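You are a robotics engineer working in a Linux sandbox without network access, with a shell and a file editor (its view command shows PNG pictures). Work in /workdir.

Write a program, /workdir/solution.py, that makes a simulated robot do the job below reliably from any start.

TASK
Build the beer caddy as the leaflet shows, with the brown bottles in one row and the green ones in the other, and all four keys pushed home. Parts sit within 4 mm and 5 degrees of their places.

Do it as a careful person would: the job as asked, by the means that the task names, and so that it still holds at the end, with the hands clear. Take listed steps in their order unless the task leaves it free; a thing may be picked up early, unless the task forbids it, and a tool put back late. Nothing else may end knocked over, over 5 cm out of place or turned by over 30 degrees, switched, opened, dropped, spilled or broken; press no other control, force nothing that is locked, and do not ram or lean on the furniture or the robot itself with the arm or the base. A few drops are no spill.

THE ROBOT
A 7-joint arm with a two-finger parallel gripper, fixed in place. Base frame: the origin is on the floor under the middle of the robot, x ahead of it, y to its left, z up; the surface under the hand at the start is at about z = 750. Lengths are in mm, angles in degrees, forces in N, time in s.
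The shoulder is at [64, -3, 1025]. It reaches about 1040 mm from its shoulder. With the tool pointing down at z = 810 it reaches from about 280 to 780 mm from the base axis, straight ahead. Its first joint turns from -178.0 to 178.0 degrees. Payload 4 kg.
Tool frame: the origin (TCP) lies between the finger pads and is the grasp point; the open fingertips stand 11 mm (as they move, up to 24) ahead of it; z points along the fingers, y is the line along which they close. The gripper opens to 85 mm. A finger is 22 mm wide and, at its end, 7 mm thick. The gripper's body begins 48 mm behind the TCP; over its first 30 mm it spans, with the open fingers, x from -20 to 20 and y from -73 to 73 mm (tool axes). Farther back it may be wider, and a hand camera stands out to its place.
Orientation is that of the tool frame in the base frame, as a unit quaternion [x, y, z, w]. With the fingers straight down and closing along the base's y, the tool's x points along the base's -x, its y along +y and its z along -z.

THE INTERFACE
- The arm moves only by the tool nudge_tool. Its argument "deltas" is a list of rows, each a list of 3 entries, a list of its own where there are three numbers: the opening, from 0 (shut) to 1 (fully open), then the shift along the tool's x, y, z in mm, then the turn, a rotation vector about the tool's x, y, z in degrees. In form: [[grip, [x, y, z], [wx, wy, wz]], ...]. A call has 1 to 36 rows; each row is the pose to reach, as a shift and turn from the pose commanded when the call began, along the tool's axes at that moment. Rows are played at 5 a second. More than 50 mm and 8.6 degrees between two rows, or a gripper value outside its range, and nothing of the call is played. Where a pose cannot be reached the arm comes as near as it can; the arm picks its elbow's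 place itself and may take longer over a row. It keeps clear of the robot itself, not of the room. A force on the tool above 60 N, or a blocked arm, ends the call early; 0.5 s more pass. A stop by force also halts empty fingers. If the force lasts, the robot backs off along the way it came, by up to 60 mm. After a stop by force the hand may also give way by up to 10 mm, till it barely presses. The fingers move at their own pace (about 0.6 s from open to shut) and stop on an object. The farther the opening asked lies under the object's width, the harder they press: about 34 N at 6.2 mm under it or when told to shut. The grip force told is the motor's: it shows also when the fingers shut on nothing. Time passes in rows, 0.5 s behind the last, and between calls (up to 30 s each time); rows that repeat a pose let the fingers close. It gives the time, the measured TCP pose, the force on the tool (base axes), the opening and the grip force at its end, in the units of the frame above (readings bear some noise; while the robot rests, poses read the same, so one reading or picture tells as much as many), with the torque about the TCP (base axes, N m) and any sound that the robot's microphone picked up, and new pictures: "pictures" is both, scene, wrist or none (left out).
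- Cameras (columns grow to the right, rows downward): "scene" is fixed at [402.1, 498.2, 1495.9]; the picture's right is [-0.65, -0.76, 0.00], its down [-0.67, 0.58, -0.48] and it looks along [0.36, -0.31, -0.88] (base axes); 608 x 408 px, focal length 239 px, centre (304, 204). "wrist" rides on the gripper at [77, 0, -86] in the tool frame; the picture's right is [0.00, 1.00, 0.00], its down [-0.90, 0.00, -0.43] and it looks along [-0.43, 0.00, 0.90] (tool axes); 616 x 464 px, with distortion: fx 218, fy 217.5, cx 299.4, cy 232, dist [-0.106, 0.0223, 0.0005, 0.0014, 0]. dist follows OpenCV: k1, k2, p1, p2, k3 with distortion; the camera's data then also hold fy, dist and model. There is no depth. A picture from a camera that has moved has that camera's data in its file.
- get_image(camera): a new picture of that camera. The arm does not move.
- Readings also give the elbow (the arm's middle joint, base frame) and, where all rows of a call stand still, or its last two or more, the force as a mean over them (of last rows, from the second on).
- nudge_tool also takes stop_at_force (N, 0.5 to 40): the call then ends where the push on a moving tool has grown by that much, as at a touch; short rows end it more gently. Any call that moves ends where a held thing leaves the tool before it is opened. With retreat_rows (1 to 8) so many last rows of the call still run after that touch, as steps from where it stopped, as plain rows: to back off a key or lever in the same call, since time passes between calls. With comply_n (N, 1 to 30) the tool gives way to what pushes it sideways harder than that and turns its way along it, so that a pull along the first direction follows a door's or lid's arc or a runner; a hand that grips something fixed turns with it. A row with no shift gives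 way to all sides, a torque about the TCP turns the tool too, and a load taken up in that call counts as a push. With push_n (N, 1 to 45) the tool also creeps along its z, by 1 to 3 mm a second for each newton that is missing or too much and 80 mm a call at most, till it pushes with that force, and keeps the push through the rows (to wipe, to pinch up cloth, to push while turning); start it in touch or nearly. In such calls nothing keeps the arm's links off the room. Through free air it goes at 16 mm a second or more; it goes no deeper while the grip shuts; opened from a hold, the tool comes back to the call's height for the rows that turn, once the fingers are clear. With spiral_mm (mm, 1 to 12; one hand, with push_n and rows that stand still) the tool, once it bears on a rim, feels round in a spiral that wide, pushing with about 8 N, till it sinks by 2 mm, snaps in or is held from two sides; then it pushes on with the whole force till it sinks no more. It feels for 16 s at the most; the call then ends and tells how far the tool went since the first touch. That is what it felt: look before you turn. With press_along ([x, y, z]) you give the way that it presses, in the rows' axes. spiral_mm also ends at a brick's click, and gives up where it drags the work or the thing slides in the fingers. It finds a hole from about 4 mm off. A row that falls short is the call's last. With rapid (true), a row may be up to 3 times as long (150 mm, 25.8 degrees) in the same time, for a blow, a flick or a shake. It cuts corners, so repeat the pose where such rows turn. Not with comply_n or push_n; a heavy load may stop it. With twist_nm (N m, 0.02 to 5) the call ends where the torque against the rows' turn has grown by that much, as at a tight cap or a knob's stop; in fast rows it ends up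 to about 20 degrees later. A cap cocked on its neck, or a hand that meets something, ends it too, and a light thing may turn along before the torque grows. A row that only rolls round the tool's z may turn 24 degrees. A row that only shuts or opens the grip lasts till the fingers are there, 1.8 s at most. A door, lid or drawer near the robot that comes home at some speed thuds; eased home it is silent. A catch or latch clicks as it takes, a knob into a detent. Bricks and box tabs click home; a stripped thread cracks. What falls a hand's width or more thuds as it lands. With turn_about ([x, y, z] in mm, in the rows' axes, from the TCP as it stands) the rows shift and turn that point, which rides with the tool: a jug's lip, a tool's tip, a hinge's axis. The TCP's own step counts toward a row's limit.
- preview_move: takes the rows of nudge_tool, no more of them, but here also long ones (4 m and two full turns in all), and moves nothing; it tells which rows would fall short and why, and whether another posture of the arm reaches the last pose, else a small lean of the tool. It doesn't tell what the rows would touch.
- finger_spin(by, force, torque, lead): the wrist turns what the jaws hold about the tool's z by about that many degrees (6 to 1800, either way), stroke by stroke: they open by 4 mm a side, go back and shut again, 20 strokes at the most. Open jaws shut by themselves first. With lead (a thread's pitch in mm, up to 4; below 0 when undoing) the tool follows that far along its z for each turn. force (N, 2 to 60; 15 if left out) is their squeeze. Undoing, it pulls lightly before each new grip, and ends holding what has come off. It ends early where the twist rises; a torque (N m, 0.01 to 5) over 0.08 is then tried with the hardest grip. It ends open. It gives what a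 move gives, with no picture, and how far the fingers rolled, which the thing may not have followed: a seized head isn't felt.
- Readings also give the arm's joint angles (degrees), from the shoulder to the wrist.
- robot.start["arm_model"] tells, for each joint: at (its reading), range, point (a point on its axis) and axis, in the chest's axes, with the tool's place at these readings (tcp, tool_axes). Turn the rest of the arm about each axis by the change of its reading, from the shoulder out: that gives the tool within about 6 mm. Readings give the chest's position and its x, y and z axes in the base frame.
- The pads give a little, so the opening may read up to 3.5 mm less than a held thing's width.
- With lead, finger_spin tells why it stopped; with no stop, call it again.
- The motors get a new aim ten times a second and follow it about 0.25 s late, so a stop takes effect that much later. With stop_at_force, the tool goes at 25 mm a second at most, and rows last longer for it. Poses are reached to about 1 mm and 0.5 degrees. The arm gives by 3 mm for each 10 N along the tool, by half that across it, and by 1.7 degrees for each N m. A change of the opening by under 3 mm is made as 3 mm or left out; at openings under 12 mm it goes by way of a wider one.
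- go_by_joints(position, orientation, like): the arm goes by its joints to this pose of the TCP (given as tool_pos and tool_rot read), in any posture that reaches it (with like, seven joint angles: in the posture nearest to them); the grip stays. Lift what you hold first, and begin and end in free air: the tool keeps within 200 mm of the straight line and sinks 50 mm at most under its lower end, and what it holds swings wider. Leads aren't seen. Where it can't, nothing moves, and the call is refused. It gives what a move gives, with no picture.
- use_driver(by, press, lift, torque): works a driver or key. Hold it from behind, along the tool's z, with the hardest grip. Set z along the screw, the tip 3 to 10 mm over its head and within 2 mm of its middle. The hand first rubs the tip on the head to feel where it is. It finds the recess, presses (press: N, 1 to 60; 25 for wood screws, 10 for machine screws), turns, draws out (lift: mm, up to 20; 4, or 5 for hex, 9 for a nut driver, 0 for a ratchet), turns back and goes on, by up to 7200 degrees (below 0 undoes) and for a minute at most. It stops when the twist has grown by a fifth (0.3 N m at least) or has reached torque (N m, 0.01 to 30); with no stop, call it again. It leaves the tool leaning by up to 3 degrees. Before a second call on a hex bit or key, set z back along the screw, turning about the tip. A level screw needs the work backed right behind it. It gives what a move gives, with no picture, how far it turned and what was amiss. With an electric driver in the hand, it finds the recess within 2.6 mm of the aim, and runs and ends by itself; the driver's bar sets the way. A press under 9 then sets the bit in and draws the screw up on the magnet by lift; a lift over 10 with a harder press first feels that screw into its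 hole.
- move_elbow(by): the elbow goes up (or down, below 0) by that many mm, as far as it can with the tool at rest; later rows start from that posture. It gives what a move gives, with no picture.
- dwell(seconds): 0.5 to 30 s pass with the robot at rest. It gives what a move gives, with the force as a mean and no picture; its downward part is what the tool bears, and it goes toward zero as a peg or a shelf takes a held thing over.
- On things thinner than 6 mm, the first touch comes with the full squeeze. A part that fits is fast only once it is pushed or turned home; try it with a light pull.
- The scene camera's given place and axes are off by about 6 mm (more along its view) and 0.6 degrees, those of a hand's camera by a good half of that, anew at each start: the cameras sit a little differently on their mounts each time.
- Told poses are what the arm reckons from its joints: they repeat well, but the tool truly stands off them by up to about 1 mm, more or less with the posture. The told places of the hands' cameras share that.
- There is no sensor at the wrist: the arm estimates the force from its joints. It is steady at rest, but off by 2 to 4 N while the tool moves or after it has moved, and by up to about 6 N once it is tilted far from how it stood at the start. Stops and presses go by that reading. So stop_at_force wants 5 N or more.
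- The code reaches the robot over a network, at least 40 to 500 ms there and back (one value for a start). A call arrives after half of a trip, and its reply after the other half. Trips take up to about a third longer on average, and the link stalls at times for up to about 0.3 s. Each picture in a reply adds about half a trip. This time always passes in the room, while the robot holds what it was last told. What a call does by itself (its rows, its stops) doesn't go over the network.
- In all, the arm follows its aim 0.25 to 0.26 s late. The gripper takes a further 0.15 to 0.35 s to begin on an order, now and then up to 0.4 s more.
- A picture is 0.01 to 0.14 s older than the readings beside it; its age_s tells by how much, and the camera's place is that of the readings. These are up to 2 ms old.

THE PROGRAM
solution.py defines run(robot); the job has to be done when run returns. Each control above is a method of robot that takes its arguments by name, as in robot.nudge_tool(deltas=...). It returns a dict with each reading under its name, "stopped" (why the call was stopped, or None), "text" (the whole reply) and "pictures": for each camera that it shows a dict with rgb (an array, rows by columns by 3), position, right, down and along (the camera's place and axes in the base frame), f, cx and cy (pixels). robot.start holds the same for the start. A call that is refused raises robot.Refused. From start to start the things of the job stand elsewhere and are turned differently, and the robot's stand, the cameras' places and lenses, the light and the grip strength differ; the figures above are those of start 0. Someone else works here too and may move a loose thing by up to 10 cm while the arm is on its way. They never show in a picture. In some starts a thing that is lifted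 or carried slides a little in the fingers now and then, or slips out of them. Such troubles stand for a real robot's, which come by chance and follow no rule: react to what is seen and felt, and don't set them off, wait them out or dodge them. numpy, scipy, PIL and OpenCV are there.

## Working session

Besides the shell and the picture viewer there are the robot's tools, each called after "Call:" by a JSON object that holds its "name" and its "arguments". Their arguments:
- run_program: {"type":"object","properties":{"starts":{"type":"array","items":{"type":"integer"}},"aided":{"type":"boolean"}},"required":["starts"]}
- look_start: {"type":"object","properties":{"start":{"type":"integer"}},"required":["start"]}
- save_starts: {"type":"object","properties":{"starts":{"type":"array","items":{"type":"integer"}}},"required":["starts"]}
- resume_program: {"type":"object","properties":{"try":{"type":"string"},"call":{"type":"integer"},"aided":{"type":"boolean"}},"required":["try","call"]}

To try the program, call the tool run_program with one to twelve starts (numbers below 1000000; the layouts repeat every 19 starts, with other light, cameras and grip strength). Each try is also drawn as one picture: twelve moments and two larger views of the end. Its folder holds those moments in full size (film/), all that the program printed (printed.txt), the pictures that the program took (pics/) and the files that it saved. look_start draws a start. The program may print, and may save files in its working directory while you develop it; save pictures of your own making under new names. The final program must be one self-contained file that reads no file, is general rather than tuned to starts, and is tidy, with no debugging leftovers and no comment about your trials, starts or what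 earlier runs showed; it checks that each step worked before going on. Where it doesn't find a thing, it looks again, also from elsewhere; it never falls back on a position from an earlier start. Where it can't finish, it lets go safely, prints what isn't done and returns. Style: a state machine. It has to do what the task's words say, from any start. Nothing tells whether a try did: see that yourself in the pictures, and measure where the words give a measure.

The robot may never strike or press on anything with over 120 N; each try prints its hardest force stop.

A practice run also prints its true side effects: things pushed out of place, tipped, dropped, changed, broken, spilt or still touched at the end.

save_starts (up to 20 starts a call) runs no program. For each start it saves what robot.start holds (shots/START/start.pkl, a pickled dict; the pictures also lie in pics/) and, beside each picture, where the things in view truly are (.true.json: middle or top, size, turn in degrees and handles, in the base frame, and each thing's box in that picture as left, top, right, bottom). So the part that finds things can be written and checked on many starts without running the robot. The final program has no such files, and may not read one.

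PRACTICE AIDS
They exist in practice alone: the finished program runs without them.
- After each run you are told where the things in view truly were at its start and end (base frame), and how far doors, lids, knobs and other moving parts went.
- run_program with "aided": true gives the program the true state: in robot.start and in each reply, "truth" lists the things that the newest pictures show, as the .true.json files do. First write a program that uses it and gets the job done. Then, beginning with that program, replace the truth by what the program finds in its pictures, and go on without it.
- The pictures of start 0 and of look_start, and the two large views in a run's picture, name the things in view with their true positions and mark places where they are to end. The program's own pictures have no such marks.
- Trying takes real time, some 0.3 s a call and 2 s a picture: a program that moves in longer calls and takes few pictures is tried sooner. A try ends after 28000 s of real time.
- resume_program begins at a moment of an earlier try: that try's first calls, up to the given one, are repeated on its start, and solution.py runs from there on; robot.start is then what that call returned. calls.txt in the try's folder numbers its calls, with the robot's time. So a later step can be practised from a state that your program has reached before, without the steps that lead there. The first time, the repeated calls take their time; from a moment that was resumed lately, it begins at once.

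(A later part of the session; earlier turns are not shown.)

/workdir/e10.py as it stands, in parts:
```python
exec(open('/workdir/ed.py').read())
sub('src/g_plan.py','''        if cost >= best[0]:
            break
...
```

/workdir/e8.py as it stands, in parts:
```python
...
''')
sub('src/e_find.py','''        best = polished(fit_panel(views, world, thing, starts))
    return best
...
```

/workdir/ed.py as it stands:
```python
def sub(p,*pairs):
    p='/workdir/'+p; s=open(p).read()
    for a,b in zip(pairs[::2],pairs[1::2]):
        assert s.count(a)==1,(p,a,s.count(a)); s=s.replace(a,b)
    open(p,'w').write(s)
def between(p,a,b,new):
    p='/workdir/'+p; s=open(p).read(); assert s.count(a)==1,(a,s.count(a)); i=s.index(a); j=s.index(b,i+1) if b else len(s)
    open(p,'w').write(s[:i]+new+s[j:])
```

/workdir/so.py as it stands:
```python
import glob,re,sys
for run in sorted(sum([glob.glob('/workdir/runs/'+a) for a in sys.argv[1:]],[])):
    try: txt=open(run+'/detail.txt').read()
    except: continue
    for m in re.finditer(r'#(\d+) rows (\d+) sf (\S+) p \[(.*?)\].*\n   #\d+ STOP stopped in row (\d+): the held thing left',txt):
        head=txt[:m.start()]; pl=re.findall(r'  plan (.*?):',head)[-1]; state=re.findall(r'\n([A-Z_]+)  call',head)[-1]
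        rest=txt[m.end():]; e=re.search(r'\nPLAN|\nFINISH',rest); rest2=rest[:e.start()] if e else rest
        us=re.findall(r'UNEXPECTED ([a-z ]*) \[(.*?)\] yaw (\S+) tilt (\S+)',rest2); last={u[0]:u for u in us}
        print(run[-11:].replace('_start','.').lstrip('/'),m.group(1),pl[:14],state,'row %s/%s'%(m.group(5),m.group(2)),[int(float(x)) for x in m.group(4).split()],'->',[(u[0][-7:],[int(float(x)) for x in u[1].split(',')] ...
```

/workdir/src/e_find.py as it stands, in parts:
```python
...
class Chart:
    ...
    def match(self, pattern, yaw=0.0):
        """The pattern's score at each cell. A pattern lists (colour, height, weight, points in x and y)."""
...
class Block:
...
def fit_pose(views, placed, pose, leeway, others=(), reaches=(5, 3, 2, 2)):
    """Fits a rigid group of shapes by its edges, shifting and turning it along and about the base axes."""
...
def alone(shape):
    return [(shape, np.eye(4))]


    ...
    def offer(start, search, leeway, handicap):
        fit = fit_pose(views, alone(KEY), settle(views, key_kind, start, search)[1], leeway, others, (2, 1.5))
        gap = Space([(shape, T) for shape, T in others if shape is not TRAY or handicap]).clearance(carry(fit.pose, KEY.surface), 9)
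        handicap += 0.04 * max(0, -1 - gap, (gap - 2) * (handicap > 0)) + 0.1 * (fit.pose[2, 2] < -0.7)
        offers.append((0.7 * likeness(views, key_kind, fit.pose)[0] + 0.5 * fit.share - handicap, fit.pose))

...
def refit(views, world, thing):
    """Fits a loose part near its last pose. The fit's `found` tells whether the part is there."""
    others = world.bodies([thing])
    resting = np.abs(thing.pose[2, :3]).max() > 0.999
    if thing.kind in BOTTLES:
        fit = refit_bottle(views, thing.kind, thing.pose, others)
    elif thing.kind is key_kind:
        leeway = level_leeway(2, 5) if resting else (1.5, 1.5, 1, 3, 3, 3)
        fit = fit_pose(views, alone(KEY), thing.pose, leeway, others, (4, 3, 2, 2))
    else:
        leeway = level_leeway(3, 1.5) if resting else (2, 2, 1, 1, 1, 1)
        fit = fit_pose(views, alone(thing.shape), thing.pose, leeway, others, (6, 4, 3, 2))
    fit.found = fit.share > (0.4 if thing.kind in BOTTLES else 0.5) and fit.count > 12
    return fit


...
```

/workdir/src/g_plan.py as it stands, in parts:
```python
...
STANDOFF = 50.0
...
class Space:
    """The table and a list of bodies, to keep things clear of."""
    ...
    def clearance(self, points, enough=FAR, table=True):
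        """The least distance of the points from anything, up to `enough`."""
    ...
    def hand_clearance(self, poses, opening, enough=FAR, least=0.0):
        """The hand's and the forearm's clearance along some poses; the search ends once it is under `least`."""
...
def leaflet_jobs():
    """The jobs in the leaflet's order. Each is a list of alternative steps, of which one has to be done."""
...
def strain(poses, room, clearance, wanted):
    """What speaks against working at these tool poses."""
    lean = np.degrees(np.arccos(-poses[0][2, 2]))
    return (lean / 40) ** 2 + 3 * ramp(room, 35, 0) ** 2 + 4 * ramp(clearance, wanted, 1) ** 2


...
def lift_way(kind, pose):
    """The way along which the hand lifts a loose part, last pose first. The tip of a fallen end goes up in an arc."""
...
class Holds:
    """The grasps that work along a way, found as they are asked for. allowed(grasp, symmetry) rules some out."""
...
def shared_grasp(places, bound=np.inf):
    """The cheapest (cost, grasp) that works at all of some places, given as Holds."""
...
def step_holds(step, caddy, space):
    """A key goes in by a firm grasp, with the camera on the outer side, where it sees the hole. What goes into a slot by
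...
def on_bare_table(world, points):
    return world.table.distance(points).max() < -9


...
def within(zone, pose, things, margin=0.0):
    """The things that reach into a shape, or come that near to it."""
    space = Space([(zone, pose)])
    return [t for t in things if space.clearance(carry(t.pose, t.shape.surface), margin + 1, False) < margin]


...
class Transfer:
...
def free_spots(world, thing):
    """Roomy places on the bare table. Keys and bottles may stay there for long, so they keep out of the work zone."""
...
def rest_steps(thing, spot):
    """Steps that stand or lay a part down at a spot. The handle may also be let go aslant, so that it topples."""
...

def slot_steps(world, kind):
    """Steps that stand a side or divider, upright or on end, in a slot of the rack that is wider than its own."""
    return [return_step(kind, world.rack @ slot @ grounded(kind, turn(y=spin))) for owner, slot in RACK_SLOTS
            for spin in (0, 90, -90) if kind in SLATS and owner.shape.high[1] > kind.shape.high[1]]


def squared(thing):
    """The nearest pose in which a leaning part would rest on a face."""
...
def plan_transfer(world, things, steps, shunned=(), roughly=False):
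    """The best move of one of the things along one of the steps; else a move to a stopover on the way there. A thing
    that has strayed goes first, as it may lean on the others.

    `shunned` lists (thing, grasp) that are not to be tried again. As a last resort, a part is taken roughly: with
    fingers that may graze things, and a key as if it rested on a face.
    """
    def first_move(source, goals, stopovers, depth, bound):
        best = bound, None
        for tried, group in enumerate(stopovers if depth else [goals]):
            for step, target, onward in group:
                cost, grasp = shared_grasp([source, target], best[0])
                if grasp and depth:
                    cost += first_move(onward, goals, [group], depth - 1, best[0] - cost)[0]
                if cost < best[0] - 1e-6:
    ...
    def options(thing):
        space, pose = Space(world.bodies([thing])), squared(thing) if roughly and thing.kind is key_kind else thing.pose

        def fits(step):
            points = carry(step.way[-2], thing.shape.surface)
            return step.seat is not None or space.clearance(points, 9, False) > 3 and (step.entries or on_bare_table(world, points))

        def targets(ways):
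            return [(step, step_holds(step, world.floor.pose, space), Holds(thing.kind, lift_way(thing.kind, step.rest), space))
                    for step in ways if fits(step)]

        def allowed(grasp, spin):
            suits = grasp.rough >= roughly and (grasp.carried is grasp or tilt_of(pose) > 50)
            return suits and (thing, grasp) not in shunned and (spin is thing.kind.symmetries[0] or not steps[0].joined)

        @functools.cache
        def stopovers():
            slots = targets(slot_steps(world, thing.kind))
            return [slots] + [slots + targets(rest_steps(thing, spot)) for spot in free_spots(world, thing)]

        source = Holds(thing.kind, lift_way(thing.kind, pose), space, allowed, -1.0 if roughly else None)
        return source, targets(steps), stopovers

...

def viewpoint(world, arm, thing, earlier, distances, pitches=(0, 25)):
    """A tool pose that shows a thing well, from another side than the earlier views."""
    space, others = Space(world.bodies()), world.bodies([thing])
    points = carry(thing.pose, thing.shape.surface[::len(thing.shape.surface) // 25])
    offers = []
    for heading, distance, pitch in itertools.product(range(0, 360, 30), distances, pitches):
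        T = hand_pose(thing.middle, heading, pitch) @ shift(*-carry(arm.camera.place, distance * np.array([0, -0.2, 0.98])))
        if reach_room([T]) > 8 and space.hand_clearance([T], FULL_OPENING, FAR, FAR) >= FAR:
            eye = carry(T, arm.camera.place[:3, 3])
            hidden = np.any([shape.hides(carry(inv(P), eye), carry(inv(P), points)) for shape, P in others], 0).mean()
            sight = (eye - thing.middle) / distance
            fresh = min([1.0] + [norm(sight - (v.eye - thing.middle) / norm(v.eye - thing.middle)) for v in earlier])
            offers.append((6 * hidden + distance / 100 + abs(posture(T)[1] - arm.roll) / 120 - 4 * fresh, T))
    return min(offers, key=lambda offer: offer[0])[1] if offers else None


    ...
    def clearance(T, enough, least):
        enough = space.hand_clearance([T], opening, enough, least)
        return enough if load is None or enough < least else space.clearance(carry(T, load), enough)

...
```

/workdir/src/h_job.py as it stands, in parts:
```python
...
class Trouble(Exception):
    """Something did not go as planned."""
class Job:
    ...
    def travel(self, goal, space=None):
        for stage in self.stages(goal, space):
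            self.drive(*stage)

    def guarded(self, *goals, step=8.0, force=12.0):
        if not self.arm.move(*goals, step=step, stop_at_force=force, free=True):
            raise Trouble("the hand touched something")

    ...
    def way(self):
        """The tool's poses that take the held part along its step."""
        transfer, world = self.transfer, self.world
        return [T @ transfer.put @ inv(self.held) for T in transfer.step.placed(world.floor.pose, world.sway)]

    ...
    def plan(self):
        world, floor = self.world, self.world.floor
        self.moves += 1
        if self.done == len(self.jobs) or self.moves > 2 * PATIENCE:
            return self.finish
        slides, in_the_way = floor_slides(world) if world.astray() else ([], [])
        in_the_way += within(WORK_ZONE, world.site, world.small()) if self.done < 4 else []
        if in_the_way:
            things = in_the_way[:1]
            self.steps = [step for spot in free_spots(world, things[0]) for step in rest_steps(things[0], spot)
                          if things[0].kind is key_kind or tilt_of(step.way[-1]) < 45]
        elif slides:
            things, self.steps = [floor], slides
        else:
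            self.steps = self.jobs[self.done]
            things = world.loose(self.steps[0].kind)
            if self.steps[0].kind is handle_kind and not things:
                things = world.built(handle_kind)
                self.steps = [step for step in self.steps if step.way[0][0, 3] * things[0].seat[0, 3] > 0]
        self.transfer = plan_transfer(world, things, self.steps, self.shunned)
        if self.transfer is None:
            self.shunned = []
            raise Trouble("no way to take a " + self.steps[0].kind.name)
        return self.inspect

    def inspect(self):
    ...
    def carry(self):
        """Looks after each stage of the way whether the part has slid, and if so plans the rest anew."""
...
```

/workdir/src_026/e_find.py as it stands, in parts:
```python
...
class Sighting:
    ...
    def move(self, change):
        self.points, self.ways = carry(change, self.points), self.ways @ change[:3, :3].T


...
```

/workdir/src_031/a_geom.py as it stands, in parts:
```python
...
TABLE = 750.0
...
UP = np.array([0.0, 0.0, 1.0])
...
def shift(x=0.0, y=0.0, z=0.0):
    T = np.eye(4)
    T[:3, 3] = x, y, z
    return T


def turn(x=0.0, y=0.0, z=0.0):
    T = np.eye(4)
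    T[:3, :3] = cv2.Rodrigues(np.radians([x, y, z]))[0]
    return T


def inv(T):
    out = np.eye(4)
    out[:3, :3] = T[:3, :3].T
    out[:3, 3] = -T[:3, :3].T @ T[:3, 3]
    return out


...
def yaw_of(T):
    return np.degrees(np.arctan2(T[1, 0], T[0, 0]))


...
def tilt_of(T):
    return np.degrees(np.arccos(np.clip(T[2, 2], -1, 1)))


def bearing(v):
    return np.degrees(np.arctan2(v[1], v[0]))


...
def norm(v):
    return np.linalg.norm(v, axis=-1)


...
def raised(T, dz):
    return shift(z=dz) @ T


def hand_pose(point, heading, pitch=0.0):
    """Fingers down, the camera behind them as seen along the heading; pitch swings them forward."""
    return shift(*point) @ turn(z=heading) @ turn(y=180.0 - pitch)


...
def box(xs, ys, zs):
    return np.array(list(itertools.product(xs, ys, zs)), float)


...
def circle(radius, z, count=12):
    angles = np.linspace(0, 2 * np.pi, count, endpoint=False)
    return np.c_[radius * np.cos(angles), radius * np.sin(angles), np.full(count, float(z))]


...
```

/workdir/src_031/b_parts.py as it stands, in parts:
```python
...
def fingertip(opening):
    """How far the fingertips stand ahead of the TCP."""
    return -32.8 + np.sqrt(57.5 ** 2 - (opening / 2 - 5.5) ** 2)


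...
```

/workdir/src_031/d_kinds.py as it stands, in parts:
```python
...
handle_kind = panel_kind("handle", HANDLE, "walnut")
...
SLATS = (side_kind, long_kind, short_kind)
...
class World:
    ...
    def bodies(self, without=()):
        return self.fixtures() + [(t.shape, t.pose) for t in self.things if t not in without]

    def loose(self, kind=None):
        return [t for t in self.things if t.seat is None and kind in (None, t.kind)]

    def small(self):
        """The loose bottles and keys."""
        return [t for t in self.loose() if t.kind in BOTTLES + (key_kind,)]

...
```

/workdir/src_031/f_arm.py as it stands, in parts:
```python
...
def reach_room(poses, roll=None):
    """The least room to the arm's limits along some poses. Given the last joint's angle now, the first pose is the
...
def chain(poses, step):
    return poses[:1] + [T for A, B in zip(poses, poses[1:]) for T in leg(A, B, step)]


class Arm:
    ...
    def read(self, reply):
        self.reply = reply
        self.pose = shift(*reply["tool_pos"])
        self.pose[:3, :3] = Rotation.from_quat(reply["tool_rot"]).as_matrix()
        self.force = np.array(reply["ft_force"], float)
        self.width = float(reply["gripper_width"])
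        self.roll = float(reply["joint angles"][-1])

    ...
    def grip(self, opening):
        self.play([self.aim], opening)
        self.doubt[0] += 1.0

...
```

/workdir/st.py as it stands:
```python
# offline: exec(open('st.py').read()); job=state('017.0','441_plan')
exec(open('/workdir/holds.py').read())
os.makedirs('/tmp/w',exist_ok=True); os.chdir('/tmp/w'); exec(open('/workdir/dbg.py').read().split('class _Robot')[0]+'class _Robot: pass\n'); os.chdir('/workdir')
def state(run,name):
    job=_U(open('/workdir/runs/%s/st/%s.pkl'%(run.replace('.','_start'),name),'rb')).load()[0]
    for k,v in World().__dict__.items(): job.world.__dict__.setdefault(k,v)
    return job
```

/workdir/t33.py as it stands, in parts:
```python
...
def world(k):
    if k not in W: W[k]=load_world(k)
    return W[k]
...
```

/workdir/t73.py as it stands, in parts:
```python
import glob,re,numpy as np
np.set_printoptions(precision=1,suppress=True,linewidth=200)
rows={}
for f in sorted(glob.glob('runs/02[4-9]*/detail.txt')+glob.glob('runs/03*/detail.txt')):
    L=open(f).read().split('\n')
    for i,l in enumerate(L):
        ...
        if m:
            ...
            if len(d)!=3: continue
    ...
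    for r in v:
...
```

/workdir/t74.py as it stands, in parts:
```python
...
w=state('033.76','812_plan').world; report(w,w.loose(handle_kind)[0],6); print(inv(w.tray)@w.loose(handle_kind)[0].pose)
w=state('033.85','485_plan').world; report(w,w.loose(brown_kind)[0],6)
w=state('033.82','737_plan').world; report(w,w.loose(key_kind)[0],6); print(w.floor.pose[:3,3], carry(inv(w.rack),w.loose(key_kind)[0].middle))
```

View /workdir/v/b.png

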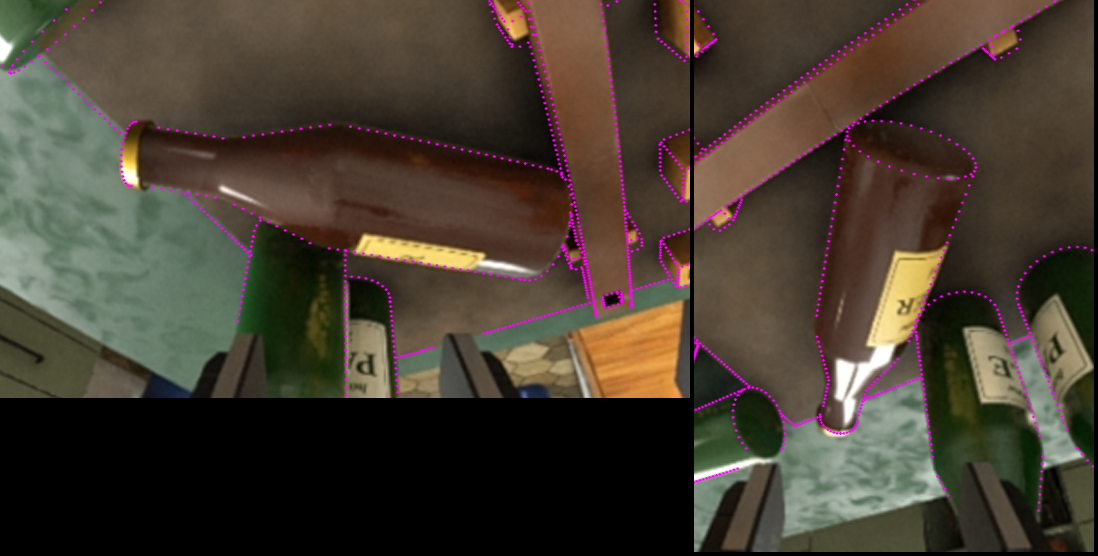

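View /workdir/v/a.png

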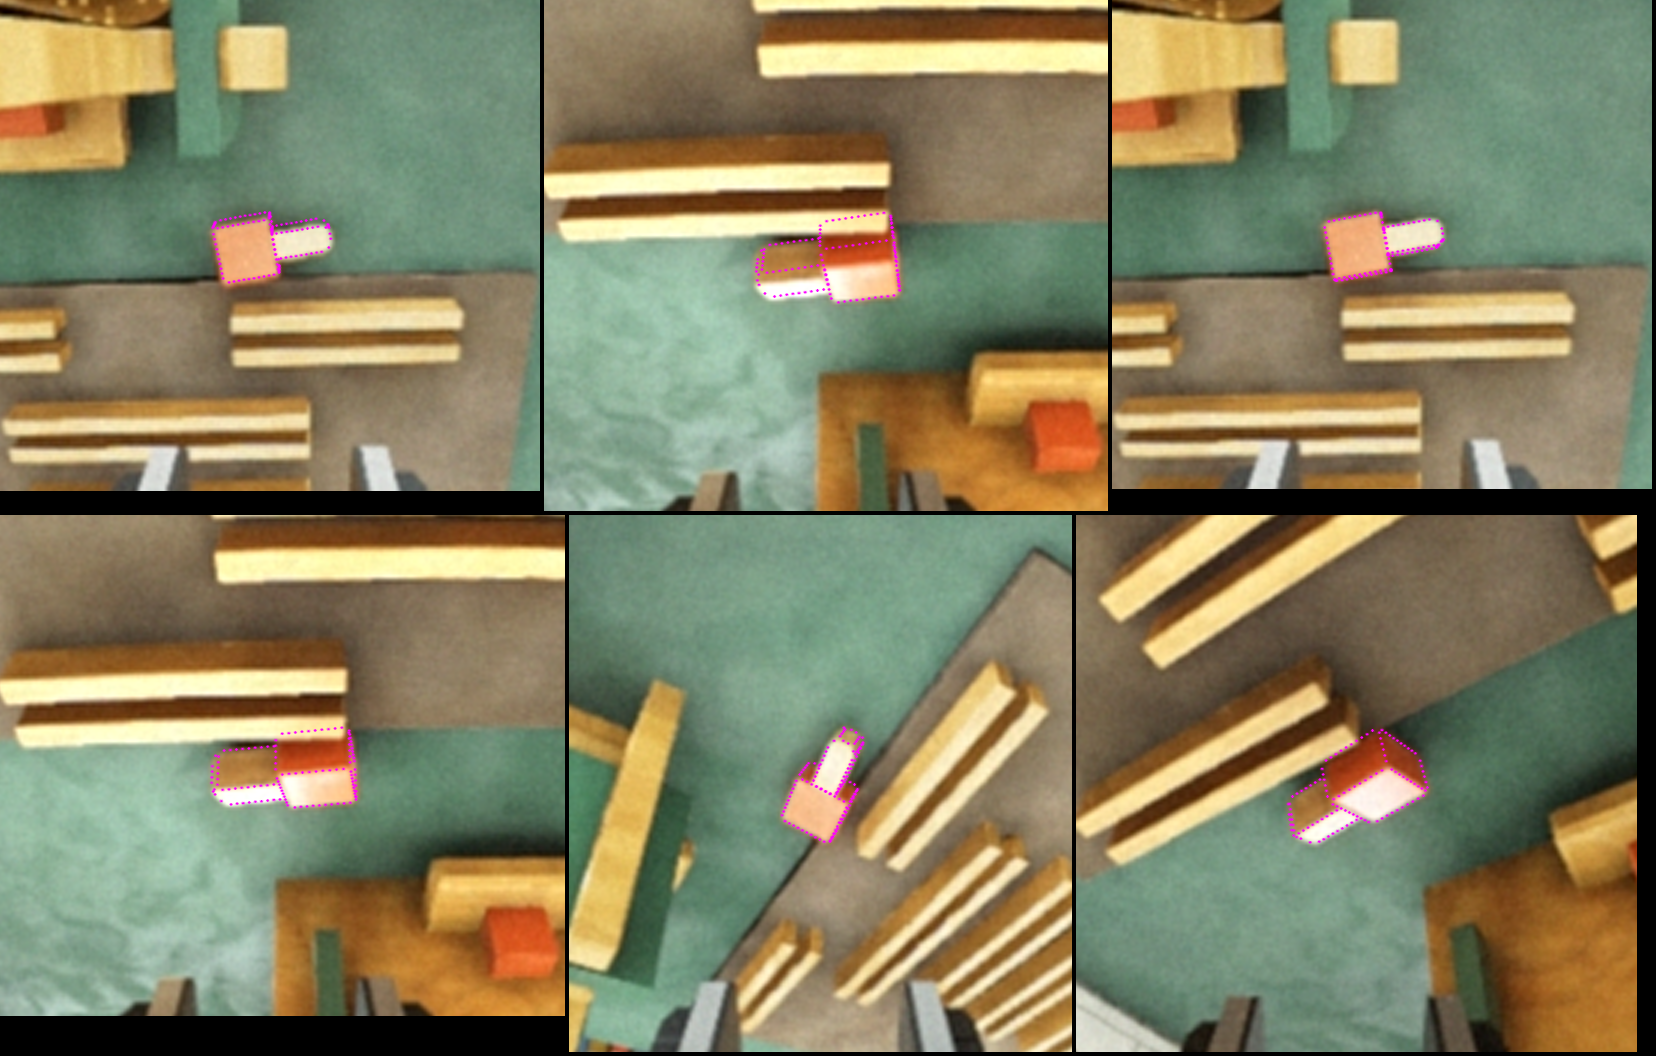

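```bash
cd /workdir && python3 so.py '0[23]*' | cut -c1-150; grep -l "END job 19" runs/0[23]*/printed.txt | wc -l; cat > t75.py <<'E'
exec(open('t65.py').read().split("if 't65'")[0])
job=state('033.76','812_plan'); w=job.world; th=w.loose(handle_kind)[0]
space=Space(w.bodies([th]))
src=Holds(th.kind,lift_way(th.kind,th.pose),space,lambda g,s:True,-1.0)
print([(i,round(src(g)[0],1)) for i,g in enumerate(th.kind.grasps) if src(g)[1] is not None])
sp=free_spots(w,th); print(np.array(sp))
for spot in sp:
  for step in rest_steps(th,spot):
    pts=carry(step.way[-2],th.shape.surface)
    ok=space.clearance(pts,9,False)>3 and on_bare_table(w,pts)
    if ok:
        t=step_holds(step,w.floor.pose,space); o=Holds(th.kind,lift_way(th.kind,step.rest),space)
        print(spot,round(yaw_of(step.rest)),round(tilt_of(step.way[-1])),[i for i,g in enumerate(th.kind.grasps) if t(g)[1] is not None and src(g)[1] is not None],[i for i,g in enumerate(th.kind.grasps[:10]) if o(g)[1] is not None])
for st in job.jobs[15]:
    t=step_holds(st,w.floor.pose,space); print([i for i,g in enumerate(th.kind.grasps) if t(g)[1] is not None])
E
OMP_NUM_THREADS=1 python3 t75.py | cut -c1-150 | awk 'NR<24 || /^\[[0-9, ]*\]$/'
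```

```text
025.19 343 brown bottle PICK row 7/7 [444, 448, 989] -> []
025.19 558 handle into th LET_GO row 3/8 [502, 33, 1018] -> [('y floor', [671, -8, 763], '0'), ('ddy end', [571, 17, 884], '0')]
025.21 114 set down the k CARRY row 14/20 [625, 58, 990] -> [('dge key', [706, 16, 757], '90')]
025.21 740 handle key CARRY row 12/25 [349, 406, 1087] -> [('dge key', [493, 465, 757], '90')]
025.22 40 set down the k APPROACH row 5/6 [681, -89, 803] -> [('dge key', [660, -108, 757], '90')]
025.25 82 end PICK row 7/7 [503, -536, 1057] -> []
025.25 321 brown bottle PICK row 7/7 [373, 239, 989] -> []
026.19 922 handle into on CARRY row 9/17 [495, 377, 1116] -> [(' handle', [530, 380, 781], '90')]
026.29 628 handle key PICK row 6/7 [634, 134, 836] -> [('dge key', [620, 157, 761], '90')]
027.19 132 set down the k CARRY row 2/7 [369, -468, 980] -> [('dge key', [416, -491, 761], '90')]
027.19 399 short divider PICK row 7/7 [644, -126, 865] -> [('divider', [635, -126, 788], '0')]
027.30 95 end CARRY row 3/8 [427, 65, 1189] -> [('ddy end', [215, -45, 753], '93')]
027.33 154 set down the k CARRY row 7/14 [462, 186, 920] -> [('dge key', [473, 199, 781], '18')]
027.33 244 side CARRY row 4/11 [496, -339, 994] -> [('dy side', [557, -298, 778], '90')]
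027.36 434 green bottle PICK row 7/7 [499, 329, 989] -> []
028.50 124 side CARRY row 6/11 [443, -334, 1075] -> [('dy side', [511, -320, 798], '15')]
028.51 120 side CARRY row 4/12 [579, -230, 1016] -> [('dy side', [539, -286, 784], '90')]
030.65 116 set down the e PICK row 3/7 [490, -445, 1006] -> []
030.65 148 set down the e PICK row 6/7 [489, -445, 1028] -> [('ddy end', [473, -599, 770], '97'), ('dy side', [497, -372, 798], '5')]
031.73 306 put back the s CARRY row 6/16 [680, -64, 1033] -> []
031.73 689 set down the s CARRY row 7/12 [559, -221, 1068] -> [('divider', [539, -171, 777], '33')]
033.81 834 handle key CARRY row 6/12 [414, 226, 1120] -> [('dge key', [398, 288, 769], '90')]
28
[]
[[ 380. -475.  750.]
 [ 455. -475.  750.]
 [ 380.  175.  750.]
 [ 680.   50.  750.]
 [ 530.  125.  750.]
 [ 430.  250.  750.]
 [ 680.  125.  750.]]
[680.  50. 750.] 94 0 [] [1, 3, 5, 7, 9]
[680.  50. 750.] 94 45 [] [1, 3, 5, 7, 9]
[680.  50. 750.] -131 45 [] [1, 3]
[680.  50. 750.] -86 45 [] [1, 3, 5, 7, 9]
[680. 125. 750.] 100 0 [] [1, 3, 5, 7, 9]
[680. 125. 750.] 55 45 [] [1]
[680. 125. 750.] 100 45 [] [1, 3, 5, 7, 9]
[680. 125. 750.] -125 45 [] [1]
[680. 125. 750.] -80 45 [] [1, 3, 5, 7, 9]
[]
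[0, 1, 2, 3, 4, 5, 6, 7, 8, 9]
```

```bash
cd /workdir && cp -r src src_033 && sed -n 1,110p src/a_geom.py && sed -n 64,97p src/b_parts.py && cat ed.py
```

```text
import copy
import functools
import itertools

import cv2
import numpy as np
from scipy import ndimage
from scipy.sparse import csgraph
from scipy.spatial import ConvexHull
from scipy.spatial.transform import Rotation

TABLE = 750.0
BOARD = 8.0
UP = np.array([0.0, 0.0, 1.0])


# ---------------------------------------------------------------- poses (4 x 4, mm, degrees)

def shift(x=0.0, y=0.0, z=0.0):
    T = np.eye(4)
    T[:3, 3] = x, y, z
    return T


def turn(x=0.0, y=0.0, z=0.0):
    T = np.eye(4)
    T[:3, :3] = cv2.Rodrigues(np.radians([x, y, z]))[0]
    return T


def inv(T):
    out = np.eye(4)
    out[:3, :3] = T[:3, :3].T
    out[:3, 3] = -T[:3, :3].T @ T[:3, 3]
    return out


def carry(T, points):
    return np.asarray(points, float) @ T[:3, :3].T + T[:3, 3]


def screw(v):
    return shift(*v[:3]) @ turn(*v[3:])


def unscrew(T):
    return np.r_[T[:3, 3], Rotation.from_matrix(T[:3, :3]).as_rotvec(degrees=True)]


def flat(x, y, z, yaw):
    return shift(x, y, z) @ turn(z=yaw)


def yaw_of(T):
    return np.degrees(np.arctan2(T[1, 0], T[0, 0]))


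def levelled(T):
    """The pose, standing on the table."""
    return flat(T[0, 3], T[1, 3], TABLE, yaw_of(T))


def tilt_of(T):
    return np.degrees(np.arccos(np.clip(T[2, 2], -1, 1)))


def bearing(v):
    return np.degrees(np.arctan2(v[1], v[0]))


def wrap(angle, period=360.0):
    return (angle + period / 2) % period - period / 2


def norm(v):
    return np.linalg.norm(v, axis=-1)


def ramp(x, zero, one):
    return np.clip((x - zero) / (one - zero), 0, 1)


def raised(T, dz):
    return shift(z=dz) @ T


def hand_pose(point, heading, pitch=0.0):
    """Fingers down, the camera behind them as seen along the heading; pitch swings them forward."""
    return shift(*point) @ turn(z=heading) @ turn(y=180.0 - pitch)


# ---------------------------------------------------------------- shapes

def box(xs, ys, zs):
    return np.array(list(itertools.product(xs, ys, zs)), float)


def plate(outline, thickness):
    """A convex outline in x and z, with its thickness along y."""
    return np.array([(x, y, z) for x, z in outline for y in (-thickness / 2, thickness / 2)], float)


def mirrored(solids, axis):
    flip = np.ones(3)
    flip[axis] = -1
    return list(solids) + [s * flip for s in solids]


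def circle(radius, z, count=12):
    angles = np.linspace(0, 2 * np.pi, count, endpoint=False)
    """How far the fingertips stand ahead of the TCP."""
    return -32.8 + np.sqrt(57.5 ** 2 - (opening / 2 - 5.5) ** 2)


def link(a, b, radius, half_width):
    """A bar between two points in y and z."""
    ends = np.vstack([circle(radius, 0, 6)[:, :2] + end for end in (a, b)])
    return np.array([(x, y, z) for x in (-half_width, half_width) for y, z in ends[ConvexHull(ends).vertices]])


PALM_EDGE = np.array([8.0, 0.0, -49.0])
WRIST = Shape([box((-20, 20), (-22, 22), (-78, -49)), np.vstack([box((-20, 20), (-38, 38), (-78, -64)), circle(38, -104, 8)]),
               np.vstack([circle(39, -104, 8), circle(39, -230, 8)]),
               np.vstack([circle(41, -230, 8), circle(60, -290, 8), circle(60, -365, 8)]),
               box((-53, -30), (-16, 16), (-118, -84)), box((35, 80), (-45, 45), (-170, -135)),
               box((35, 98), (-13, 13), (-135, -105)), box((65, 98), (-13, 13), (-105, -83))], 4.0)


@functools.lru_cache(maxsize=None)
def fingers(opening):
    half, tip = opening / 2, fingertip(opening)
    swing = np.radians(33.2) - np.arcsin((half - 5.5) / 57.5)
    knuckle = 30.6 + 31.7 * np.cos(swing), -83.5 + 31.7 * np.sin(swing)
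    inner, outer = (half + 7.5, tip - 44.5), (half + 25.5, tip - 51)
    return Shape(mirrored([box((-11, 11), (half, half + 7.5), (tip - 38, tip)),
                           np.vstack([box((-8, 8), (half + 7, half + 12), [tip - 6]),
                                      box((-8, 8), (half + 7, half + 14), [tip - 38])]),
                           link(inner, outer, 7, 13), link((13.2, -77.5), inner, 6, 18.5),
                           link(knuckle, outer, 7, 13.5), link((30.6, -83.5), knuckle, 7, 13.5)], 1), 2.0)


@functools.lru_cache(maxsize=None)
def hand_points(opening):
    return np.vstack([fingers(opening).surface, WRIST.surface])
def sub(p,*pairs):
    p='/workdir/'+p; s=open(p).read()
    for a,b in zip(pairs[::2],pairs[1::2]):
        assert s.count(a)==1,(p,a,s.count(a)); s=s.replace(a,b)
    open(p,'w').write(s)
def between(p,a,b,new):
    p='/workdir/'+p; s=open(p).read(); assert s.count(a)==1,(a,s.count(a)); i=s.index(a); j=s.index(b,i+1) if b else len(s)
    open(p,'w').write(s[:i]+new+s[j:])
```

```bash
cd /workdir && cat >> t73.py <<'E'
print()
for k,v in rows.items():
    a=np.array([r[:3] for r in v])
    print(k,[(s,np.sqrt(np.mean((a[:,1]+s*a[:,0])**2)).round(2).item(),abs(a[:,1]+s*a[:,0]).max().round(1).item()) for s in (0,0.5,0.75,1)], a[:,0].mean().round(2), a[:,1].mean().round(2))
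E
python3 t73.py | tail -5
```

```text
end [(0, 0.82, 3.3), (0.5, 0.75, 2.3), (0.75, 0.77, 2.2), (1, 0.83, 2.5)] -0.27 0.24
side [(0, 0.97, 4.2), (0.5, 0.73, 2.2), (0.75, 0.69, 1.9), (1, 0.71, 2.0)] -0.31 0.25
long divider [(0, 0.86, 2.1), (0.5, 0.74, 2.0), (0.75, 0.73, 2.0), (1, 0.75, 1.9)] -0.33 0.22
short divider [(0, 0.91, 2.3), (0.5, 0.73, 1.9), (0.75, 0.69, 1.8), (1, 0.71, 1.8)] -0.58 0.51
handle [(0, 0.72, 2.5), (0.5, 0.72, 2.6), (0.75, 0.74, 2.6), (1, 0.78, 2.7)] -0.04 0.22
```

```bash
cd /workdir && python3 - <<'E'
exec(open('ed.py').read())
sub('src/e_find.py','''    """Fits a loose part near its last pose. The fit's `found` tells whether the part is there."""''',
'''    """Fits a loose part near its last pose. The fit's `found` tells whether the part is there. A panel in the rack is
    seen edge on, which tells little of its place along the slot."""''',
'''        fit = fit_pose(views, alone(thing.shape), thing.pose, leeway, others, (6, 4, 3, 2))
    fit.found''','''        fit = fit_pose(views, alone(thing.shape), thing.pose, leeway, others, (6, 4, 3, 2))
        if thing.kind in SLATS + (end_kind,) and thing in world.loose() and not thing.strayed:
            fit.pose = fit.pose @ shift(x=0.7 * (inv(fit.pose) @ thing.pose)[0, 3])
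    fit.found''')
sub('src/g_plan.py','''with
    fingers that may graze things, and a key as if it rested on a face.''','''with
    fingers that may graze things, and a key or the handle as if it rested on a face.''',
'''        space, pose = Space(world.bodies([thing])), squared(thing) if roughly and thing.kind is key_kind else thing.pose
''','''        space = Space(world.bodies([thing]))
        pose = squared(thing) if roughly and thing.kind in (key_kind, handle_kind) else thing.pose
''',
'''def slot_steps(world, kind):''','''def aside_steps(world, thing):
    """Steps that take a key or bottle out of the way."""
    return [step for spot in free_spots(world, thing) for step in rest_steps(thing, spot)
            if thing.kind is key_kind or tilt_of(step.way[-1]) < 45]


def slot_steps(world, kind):''',
'''def viewpoint(world''','''def plan_push(world, thing):
    """For a part that the fingers have no room to take: a stroke of the shut fingers that pushes it into the open.
    Returns the tool's poses (behind the stroke, at its start, at its end) and the part's shift, or None."""
    space, own = Space(world.bodies([thing])), Space([(thing.shape, thing.pose)])
    points, goals, best = carry(raised(thing.pose, 1), thing.shape.surface), [], (np.inf, None)
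    gap = space.clearance(points, 3, False) - 1.5
    for angle in yaw_of(thing.pose) + np.arange(0, 360, 15):
        way = carry(turn(z=angle), (1, 0, 0))
        for length in range(5, 121, 5):
            if space.clearance(points + length * way, 3, False) < gap or not on_bare_table(world, points + (length + 25) * way):
                break
            if length % 40 == 0:
                there = lift_way(thing.kind, shift(*length * way) @ thing.pose)
                goals.append((length / 60 + shared_grasp([Holds(thing.kind, there, space)])[0], way, length))
    for cost, way, length in sorted(goals, key=lambda goal: goal[0]):
        for heading, pitch, above in box(range(0, 360, 90), (0, 20, -20, 35, -35), (-4, 4)) if cost < best[0] else ():
            at = hand_pose(thing.middle + above * UP, bearing(way) + heading, pitch) @ shift(z=-fingertip(0))
            behind = (shift(*-back * way) @ at for back in itertools.count(10, 3))
            start = next(T for T in behind if own.hand_clearance([T], 0) > 3 or T[2, 3] < TABLE + 25 and norm((T - at)[:3, 3]) > 200)
            stroke = [start @ shift(z=-STANDOFF), start, shift(*(length + 4) * way) @ start]
            clearance = min(own.hand_clearance(chain(stroke[:2], 8), 0), space.hand_clearance(chain(stroke, 8), 0, 9, 1))
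            if clearance >= 1 and reach_room(stroke) > 2:
                best = min(best, (cost + strain(stroke, reach_room(stroke), clearance, 5), (stroke, length * way)),
                           key=lambda offer: offer[0])
    return best[1]


def viewpoint(world''')
sub('src/h_job.py','''            things = in_the_way[:1]
            self.steps = [step for spot in free_spots(world, things[0]) for step in rest_steps(things[0], spot)
                          if things[0].kind is key_kind or tilt_of(step.way[-1]) < 45]
''','''            things, self.steps = in_the_way[:1], aside_steps(world, in_the_way[0])
''','''        if self.transfer is None:
            self.shunned = []
            raise Trouble("no way to take a " + self.steps[0].kind.name)
        return self.inspect
''','''        return self.inspect if self.transfer else functools.partial(self.make_room, things)

    def make_room(self, things):
        """None of the parts can be taken. A key or bottle beside one is moved away, or it is pushed into the open."""
        world, arm, shunned, self.shunned = self.world, self.arm, self.shunned, []
        for thing in [] if shunned else things:
            for other in within(thing.shape, thing.pose, [t for t in world.small() if t not in things], 30):
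                self.steps = aside_steps(world, other)
                self.transfer = plan_transfer(world, [other], self.steps)
                if self.transfer:
                    return self.inspect
            push = plan_push(world, thing) if thing.strayed or thing.kind is key_kind else None
            if push:
                (behind, start, end), offset = push
                self.travel(behind)
                self.way_out = [start, behind]
                arm.grip(0)
                self.guarded(start, force=10)
                arm.move(end, step=4, stop_at_force=10)
                arm.move(shift(*-4 * offset / norm(offset)) @ arm.aim @ shift(z=-STANDOFF), step=8, stop_at_force=15, free=True)
                thing.pose = shift(*offset) @ thing.pose
                return functools.partial(self.examine, [thing]) if thing.strayed else self.survey
        raise Trouble("there is no way to go on with the " + self.jobs[self.done][0].title)
''')
E
./mk.sh; cat > t76.py <<'E'
exec(open('t65.py').read().split("if 't65'")[0]); import time
job=state('033.76','812_plan'); w=job.world; t0=time.time()
tr=plan_transfer(w,w.loose(handle_kind),job.jobs[15]); print(tr and (tr.step.title,handle_kind.grasps.index(tr.grasp),tr.step.way[-1][:3,3]),time.time()-t0)
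job=state('033.85','485_plan'); w=job.world; th=w.loose(brown_kind)[0]
for o in within(th.shape,th.pose,[t for t in w.small() if t is not th],30):
    t0=time.time(); tr=plan_transfer(w,[o],aside_steps(w,o)); print(o.kind.name,o.middle,tr and tr.step.way[-1][:3,3],time.time()-t0)
def show(w,th):
    t0=time.time(); r=plan_push(w,th); print(th.kind.name,th.middle,r and ([T[:3,3] for T in r[0]],r[0][1][:3,2],r[0][1][:3,1],r[1]),time.time()-t0)
w=state('033.82','752_plan').world; show(w,w.loose(key_kind)[0])
w=state('033.82','182_plan').world
for th in w.loose(key_kind): show(w,th)
w=state('033.76','812_plan').world; show(w,w.loose(handle_kind)[0])
for th in w.loose(key_kind): show(w,th)
E
OMP_NUM_THREADS=1 python3 t76.py; grep -l "no way to take a side" runs/031*/printed.txt; grep -c "no way" runs/0[23]*/printed.txt | grep -v ":0"
```

```text
2721 solution.py
Still running in the background as job /tmp/bash_jobs.1000/4e113bf1fa80 (pid 20658).
```

```bash
cd /workdir && cat /tmp/bash_jobs.1000/4e113bf1fa80/stdout; kill -- -$(cat /tmp/bash_jobs.1000/4e113bf1fa80/pid); sed -n 110,230p src/a_geom.py; (OMP_NUM_THREADS=1 timeout -s INT 100 python3 -u t76.py 2>&1 | tail -30)
```

```text
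2721 solution.py
    angles = np.linspace(0, 2 * np.pi, count, endpoint=False)
    return np.c_[radius * np.cos(angles), radius * np.sin(angles), np.full(count, float(z))]


def hull_of(corners):
    """Face planes and edges of a convex solid."""
    equations = ConvexHull(corners).equations
    planes = equations[np.unique(np.round(equations, 4) + 0.0, axis=0, return_index=True)[1]]
    touching = np.abs(corners @ planes[:, :3].T + planes[:, 3]) < 1e-3
    edges = [(corners[i], corners[j]) for i, j in itertools.combinations(range(len(corners)), 2)
             if np.sum(touching[i] & touching[j]) >= 2 and norm(corners[i] - corners[j]) > 1e-3]
    return planes, edges


def skin(solid, spacing):
    """Points all over a convex solid's surface."""
    planes, edges = hull_of(solid)
    points = [np.linspace(a, b, int(norm(b - a) / spacing) + 2) for a, b in edges]
    for plane in planes:
        face = solid[np.abs(solid @ plane[:3] + plane[3]) < 1e-3]
        middle = face.mean(0)
        axes = np.linalg.svd(face - middle)[2][:2]
        steps = np.arange(-12, 13) * 2.0 * spacing
        grid = middle + box(steps, steps, [0])[:, :2] @ axes
        points.append(grid[(grid @ planes[:, :3].T + planes[:, 3]).max(1) < 1e-3])
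    return np.unique(np.round(np.vstack(points), 1), axis=0)


class Shape:
    """A union of convex solids."""

    def __init__(self, solids, spacing=3.0):
        self.solids, self.spacing = solids, spacing
        self.hulls = [hull_of(s) for s in solids]
        most = max(len(p) for p, _ in self.hulls)
        self.planes = np.array([p[np.arange(most) % len(p)] for p, _ in self.hulls])
        self.bounds = np.array([(s.min(0), s.max(0)) for s in solids])
        self.corners = np.vstack(solids)
        self.low, self.high = self.corners.min(0), self.corners.max(0)
        self.centre = (self.low + self.high) / 2
        self.radius = norm(self.high - self.low) / 2

    def surface(self):
        return np.vstack([skin(s, 3 * self.spacing) for s in self.solids])

    def creases(self):
        """Points along the edges that show, and the edges' directions there."""
        points, ways = [], []
        for a, b in (edge for _, edges in self.hulls for edge in edges):
            length = norm(b - a)
            if length < 3.5:
                continue
            count = int((length - 2.5) / self.spacing) + 1
            way = (b - a) / length
            on_edge = (a + b) / 2 + (np.arange(count) - (count - 1) / 2)[:, None] * self.spacing * way
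            u = np.cross(way, [0.3, 0.5, 0.81])
            u /= norm(u)
            ring = circle(0.2, 0, 24) @ np.array([u, np.cross(way, u), way])
            inside = self.heights((on_edge[:, None] + ring).reshape(-1, 3)).max(2).min(1) < 1e-6
            filled = inside.reshape(count, -1).mean(1)
            real = (np.abs(filled - 0.5) > 0.09) & (filled < 0.95)
            points.append(on_edge[real])
            ways.append(np.tile(way, (real.sum(), 1)))
        return np.vstack(points), np.vstack(ways)

    def edges(self, eye):
        return self.creases

    def heights(self, points):
        flat_planes = self.planes.reshape(-1, 4)
        return (points @ flat_planes[:, :3].T + flat_planes[:, 3]).reshape(len(points), *self.planes.shape[:2])

    def distance(self, points):
        """Distance from the shape, on the safe side; below 0 inside."""
        beyond = np.maximum(self.bounds[:, 0] - points[:, None], points[:, None] - self.bounds[:, 1])
        by_bounds, by_faces = norm(np.maximum(beyond, 0)), self.heights(points).max(2)
        return np.where(by_faces > 0, np.maximum(by_bounds, by_faces), by_faces).min(1)

    def hides(self, eye, points, grow=-0.05):
        """Whether the shape lies between the eye and each point."""
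        at_eye = self.heights(eye[None]) - grow
        slope = self.heights(points) - grow - at_eye
        slope[np.abs(slope) < 1e-9] = 1e-9
        crossing = -at_eye / slope
        enter = np.where(slope < 0, crossing, 0.0).max(2)
        leave = np.where(slope > 0, crossing, 1.0).min(2)
        return (np.maximum(enter, 0.0) < np.minimum(leave, 1.0)).any(1)


def apart(shape, A, B):
    """How far a shape's corners at one pose are from those at another."""
    return norm(carry(A, shape.corners)[:, None] - carry(B, shape.corners)).min(1).max()


class Round(Shape):
    """A stack of cut cones (r0, z0, r1, z1) round the z axis, with some rims (r, z) that show as edges."""

    def __init__(self, cones, rims):
        super().__init__([np.vstack([circle(r0, z0), circle(r1, z1)]) for r0, z0, r1, z1 in cones], 4.0)
        self.cones, self.rims = np.array(cones, float), np.vstack([circle(r, z, 36) for r, z in rims])

    def edges(self, eye):
        points, ways = [self.rims], [np.cross(UP, self.rims) / norm(self.rims[:, :2])[:, None]]
        for r0, z0, r1, z1 in self.cones:
            slope = (r1 - r0) / (z1 - z0)
            facing = (r0 + slope * (eye[2] - z0)) / max(norm(eye[:2]), 1e-6)
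            if abs(facing) < 0.98 and z1 - z0 > 8:
                heights = np.arange(z0 + 3, z1 - 2, self.spacing)[:, None]
                for angle in np.arctan2(eye[1], eye[0]) + np.arccos(facing) * np.array([1, -1]):
                    out = np.array([np.cos(angle), np.sin(angle), 0])
                    points.append((r0 + slope * (heights - z0)) * out + heights * UP)
                    ways.append(np.tile((UP + slope * out) / np.hypot(1, slope), (len(heights), 1)))
        return np.vstack(points), np.vstack(ways)

    def distance(self, points):
        r, z = norm(points[:, :2])[:, None], points[:, 2:]
        r0, z0, r1, z1 = self.cones.T
        slope = (r1 - r0) / (z1 - z0)
        return np.maximum((r - r0 - slope * (z - z0)) / np.hypot(1, slope), np.maximum(z0 - z, z - z1)).min(1)
('set down the handle', 12, array([680.,  50., 750.])) 2.314856767654419
green bottle [478.4 472.3 853.5] [630. 125. 750.] 0.82861328125
Traceback (most recent call last):
  File "/workdir/t76.py", line 9, in <module>
    w=state('033.82','752_plan').world; show(w,w.loose(key_kind)[0])
                                        ~~~~^^^^^^^^^^^^^^^^^^^^^^^^
  File "/workdir/t76.py", line 8, in show
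    t0=time.time(); r=plan_push(w,th); print(th.kind.name,th.middle,r and ([T[:3,3] for T in r[0]],r[0][1][:3,2],r[0][1][:3,1],r[1]),time.time()-t0)
                      ~~~~~~~~~^^^^^^
  File "<string>", line 2036, in plan_push
  File "<string>", line 2036, in <genexpr>
  File "<string>", line 1653, in hand_clearance
  File "<string>", line 1638, in clearance
KeyboardInterrupt
```

```bash
cd /workdir && python3 - <<'E'
exec(open('ed.py').read())
between('src/g_plan.py','def plan_push(world, thing):','def viewpoint(world','''def plan_push(world, thing):
    """For a part that the fingers have no room to take: a stroke of the shut fingers that pushes it into the open.
    Returns the tool's poses (behind the stroke, at its start, at its end) and the part's shift, or None."""
    space, own = Space(world.bodies([thing])), Space([(thing.shape, thing.pose)])
    points, goals, best = carry(raised(thing.pose, 1), thing.shape.surface), [], (np.inf, None)
    gap = space.clearance(points, 3, False) - 1.5
    for way in carry(turn(z=yaw_of(thing.pose)), circle(1, 0, 24 if thing.kind is key_kind else 4)):
        for length in range(5, 121, 5):
            if space.clearance(points + length * way, 3, False) < gap or not on_bare_table(world, points + (length + 25) * way):
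                break
            if length % 40 == 0:
                there = lift_way(thing.kind, shift(*length * way) @ thing.pose)
                goals.append((length / 60 + shared_grasp([Holds(thing.kind, there, space)])[0], way, length))
    for cost, way, length in sorted(goals, key=lambda goal: goal[0]):
        tip = thing.middle - (np.max((thing.middle - points) @ way) + 16) * way
        for heading, pitch, above in box(range(0, 360, 90), (0, 20, -20, 35, -35), (-4, 4)) if cost < best[0] else ():
            start = hand_pose(tip + above * UP, bearing(way) + heading, pitch) @ shift(z=-fingertip(0))
            stroke = [start @ shift(z=-STANDOFF), start, shift(*(length + 8) * way) @ start]
            clearance = min(own.hand_clearance(chain(stroke[:2], 8), 0), space.hand_clearance(chain(stroke, 8), 0, 9, 1))
            if clearance >= 1 and reach_room(stroke) > 2:
                offer = cost + strain(stroke, reach_room(stroke), clearance, 5), (stroke, length * way)
                best = min(best, offer, key=lambda offer: offer[0])
    return best[1]


''')
E
./mk.sh; OMP_NUM_THREADS=1 timeout -s INT 400 python3 -u t76.py 2>&1 | tail -30;  grep -c "no way" runs/0[23]*/printed.txt | grep -v ":0"
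```

```text
2719 solution.py
('set down the handle', 12, array([680.,  50., 750.])) 1.3313806056976318
green bottle [478.4 472.3 853.5] [630. 125. 750.] 0.500316858291626
key [ 553.9 -281.7  760.5] ([array([ 515.9, -292.1,  838.9]), array([ 515.9, -292.1,  788.9]), array([ 562.2, -279.4,  788.9])], array([-0.,  0., -1.]), array([-1. , -0.3,  0. ]), array([38.6, 10.6,  0. ])) 4.398657560348511
key [351.6  84.1 772. ] ([array([326.8,  90.7, 850.4]), array([326.8,  90.7, 800.4]), array([373.2,  78.4, 800.4])], array([-0.,  0., -1.]), array([-0.3, -1. ,  0. ]), array([ 38.7, -10.2,   0. ])) 14.328496217727661
key [426.2 247.1 780. ] None 4.697628021240234
key [ 554.3 -281.2  757. ] ([array([ 517.2, -289.3,  835.4]), array([ 517.2, -289.3,  785.4]), array([ 642.3, -262. ,  785.4])], array([-0.,  0., -1.]), array([-1. , -0.2,  0. ]), array([117.2,  25.6,   0. ])) 8.997811555862427
handle [527.7 378.2 781.7] ([array([375.8, 375.1, 860.1]), array([375.8, 375.1, 810.1]), array([423.7, 376.1, 810.1])], array([-0., -0., -1.]), array([ 0., -1.,  0.]), array([40. ,  0.8,  0. ])) 0.9033253192901611
key [ 424.5 -162.9  765. ] ([array([ 417.2, -154.5,  838.9]), array([ 406. , -141.6,  792. ]), array([ 437.5, -177.9,  792. ])], array([-0.2,  0.3, -0.9]), array([-0.8, -0.7,  0. ]), array([ 26.3, -30.2,   0. ])) 9.77911639213562
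key [545.2 342.9 780. ] ([array([573.5, 339.9, 858.4]), array([573.5, 339.9, 808.4]), array([525.7, 344.9, 808.4])], array([-0.,  0., -1.]), array([-0.1, -1. ,  0. ]), array([-39.8,   4.1,   0. ])) 4.780495882034302
runs/025_start19/printed.txt:10
runs/025_start33/printed.txt:12
runs/026_start30/printed.txt:8
runs/026_start31/printed.txt:8
runs/027_start31/printed.txt:2
runs/027_start40/printed.txt:4
runs/028_start53/printed.txt:12
runs/028_start56/printed.txt:12
runs/028_start57/printed.txt:4
runs/030_start67/printed.txt:1
runs/031_start69/printed.txt:4
runs/033_start76/printed.txt:5
runs/033_start77/printed.txt:6
runs/033_start82/printed.txt:6
runs/033_start85/printed.txt:6
```

```bash
cd /workdir && python3 - <<'E'
exec(open('ed.py').read())
sub('src/g_plan.py','''    space, own = Space(world.bodies([thing])), Space([(thing.shape, thing.pose)])
    points, goals''','''    def awkwardness(offset):
        return shared_grasp([Holds(thing.kind, lift_way(thing.kind, shift(*offset) @ thing.pose), space)])[0]

    space, own = Space(world.bodies([thing])), Space([(thing.shape, thing.pose)])
    if awkwardness((0, 0, 0)) < 4:
        return None
    points, goals''','''                there = lift_way(thing.kind, shift(*length * way) @ thing.pose)
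                goals.append((length / 60 + shared_grasp([Holds(thing.kind, there, space)])[0], way, length))
''','''                goals.append((length / 60 + awkwardness(length * way), way, length))
''')
E
./mk.sh; cat > t77.py <<'E'
exec(open('t65.py').read().split("if 't65'")[0]); import time,re
for run in sys.argv[1:]:
    d='runs/'+run.replace('.','_start'); L=open(d+'/detail.txt').read().split('\n'); i=[k for k,l in enumerate(L) if 'TROUBLE no way' in l][1]
    n=[re.match(r'PLAN  call (\d+)',l).group(1) for l in L[:i] if l.startswith('PLAN')][-1]
    try: job=state(run,n+'_plan')
    except Exception as e: print(run,'load',e); continue
    w=job.world; kind=job.jobs[job.done][0].kind; steps=leaflet_jobs()[job.done]
    for t in w.things: t.__dict__.setdefault('strayed',False)
    things=w.loose(kind); t0=time.time(); tr=plan_transfer(w,things,steps) if things else None
    print(run,n,kind.name,len(things),'plan',tr and tr.step.title,'%.0fs'%(time.time()-t0))
    for th in things if not tr else ():
        t0=time.time(); r=plan_push(w,th); print('   ',th.middle,'x',th.pose[:3,0],'z',th.pose[:3,2],[o.kind.name for o in within(th.shape,th.pose,[t for t in w.small() if t not in things],30)],r and (r[0][1][:3,3],r[0][1][:3,2],r[1]),'%.0fs'%(time.time()-t0))
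E
OMP_NUM_THREADS=1 timeout -s INT 500 python3 -u t77.py 031.69 028.53 028.56 028.57 027.40 027.31 026.30 026.31 033.82 2>&1 | tail -40
```

```text
2723 solution.py
031.69 288 side 2 plan None 3s
    [ 517.6 -375.2  805.7] x [1. 0. 0.] z [-0.  -0.5  0.8] [] (array([ 379.6, -375.2,  834.2]), array([-0., -0., -1.]), array([120.,   0.,   0.])) 2s
    [ 514.5 -401.6  798.2] x [ 1. -0.  0.] z [-0.  -0.1  1. ] [] (array([ 376.4, -409.9,  825.2]), array([ 0. ,  0.3, -0.9]), array([120.,  -0.,   0.])) 2s
028.53 289 handle 1 plan None 2s
    [463.8 330.7 778. ] x [ 1.  -0.1  0. ] z [0. 0. 1.] ['brown bottle', 'brown bottle'] None 3s
028.56 366 handle 1 plan set down the handle 1s
028.57 348 side 1 plan put back the side 2s
027.40 442 brown bottle 0 plan None 0s
027.31 649 key 0 plan None 0s
026.30 845 key 1 plan None 2s
    [ 378. -200.  772.] x [-0.1  1.   0. ] z [0. 0. 1.] [] None 0s
026.31 354 key 2 plan set down the key 66s
033.82 720 key 1 plan None 3s
    [ 553.9 -281.4  757. ] x [-0. -0. -1.] z [-1.  -0.2  0. ] [] (array([ 516.9, -290.2,  785.4]), array([-0.,  0., -1.]), array([116.7,  27.8,   0. ])) 17s
```

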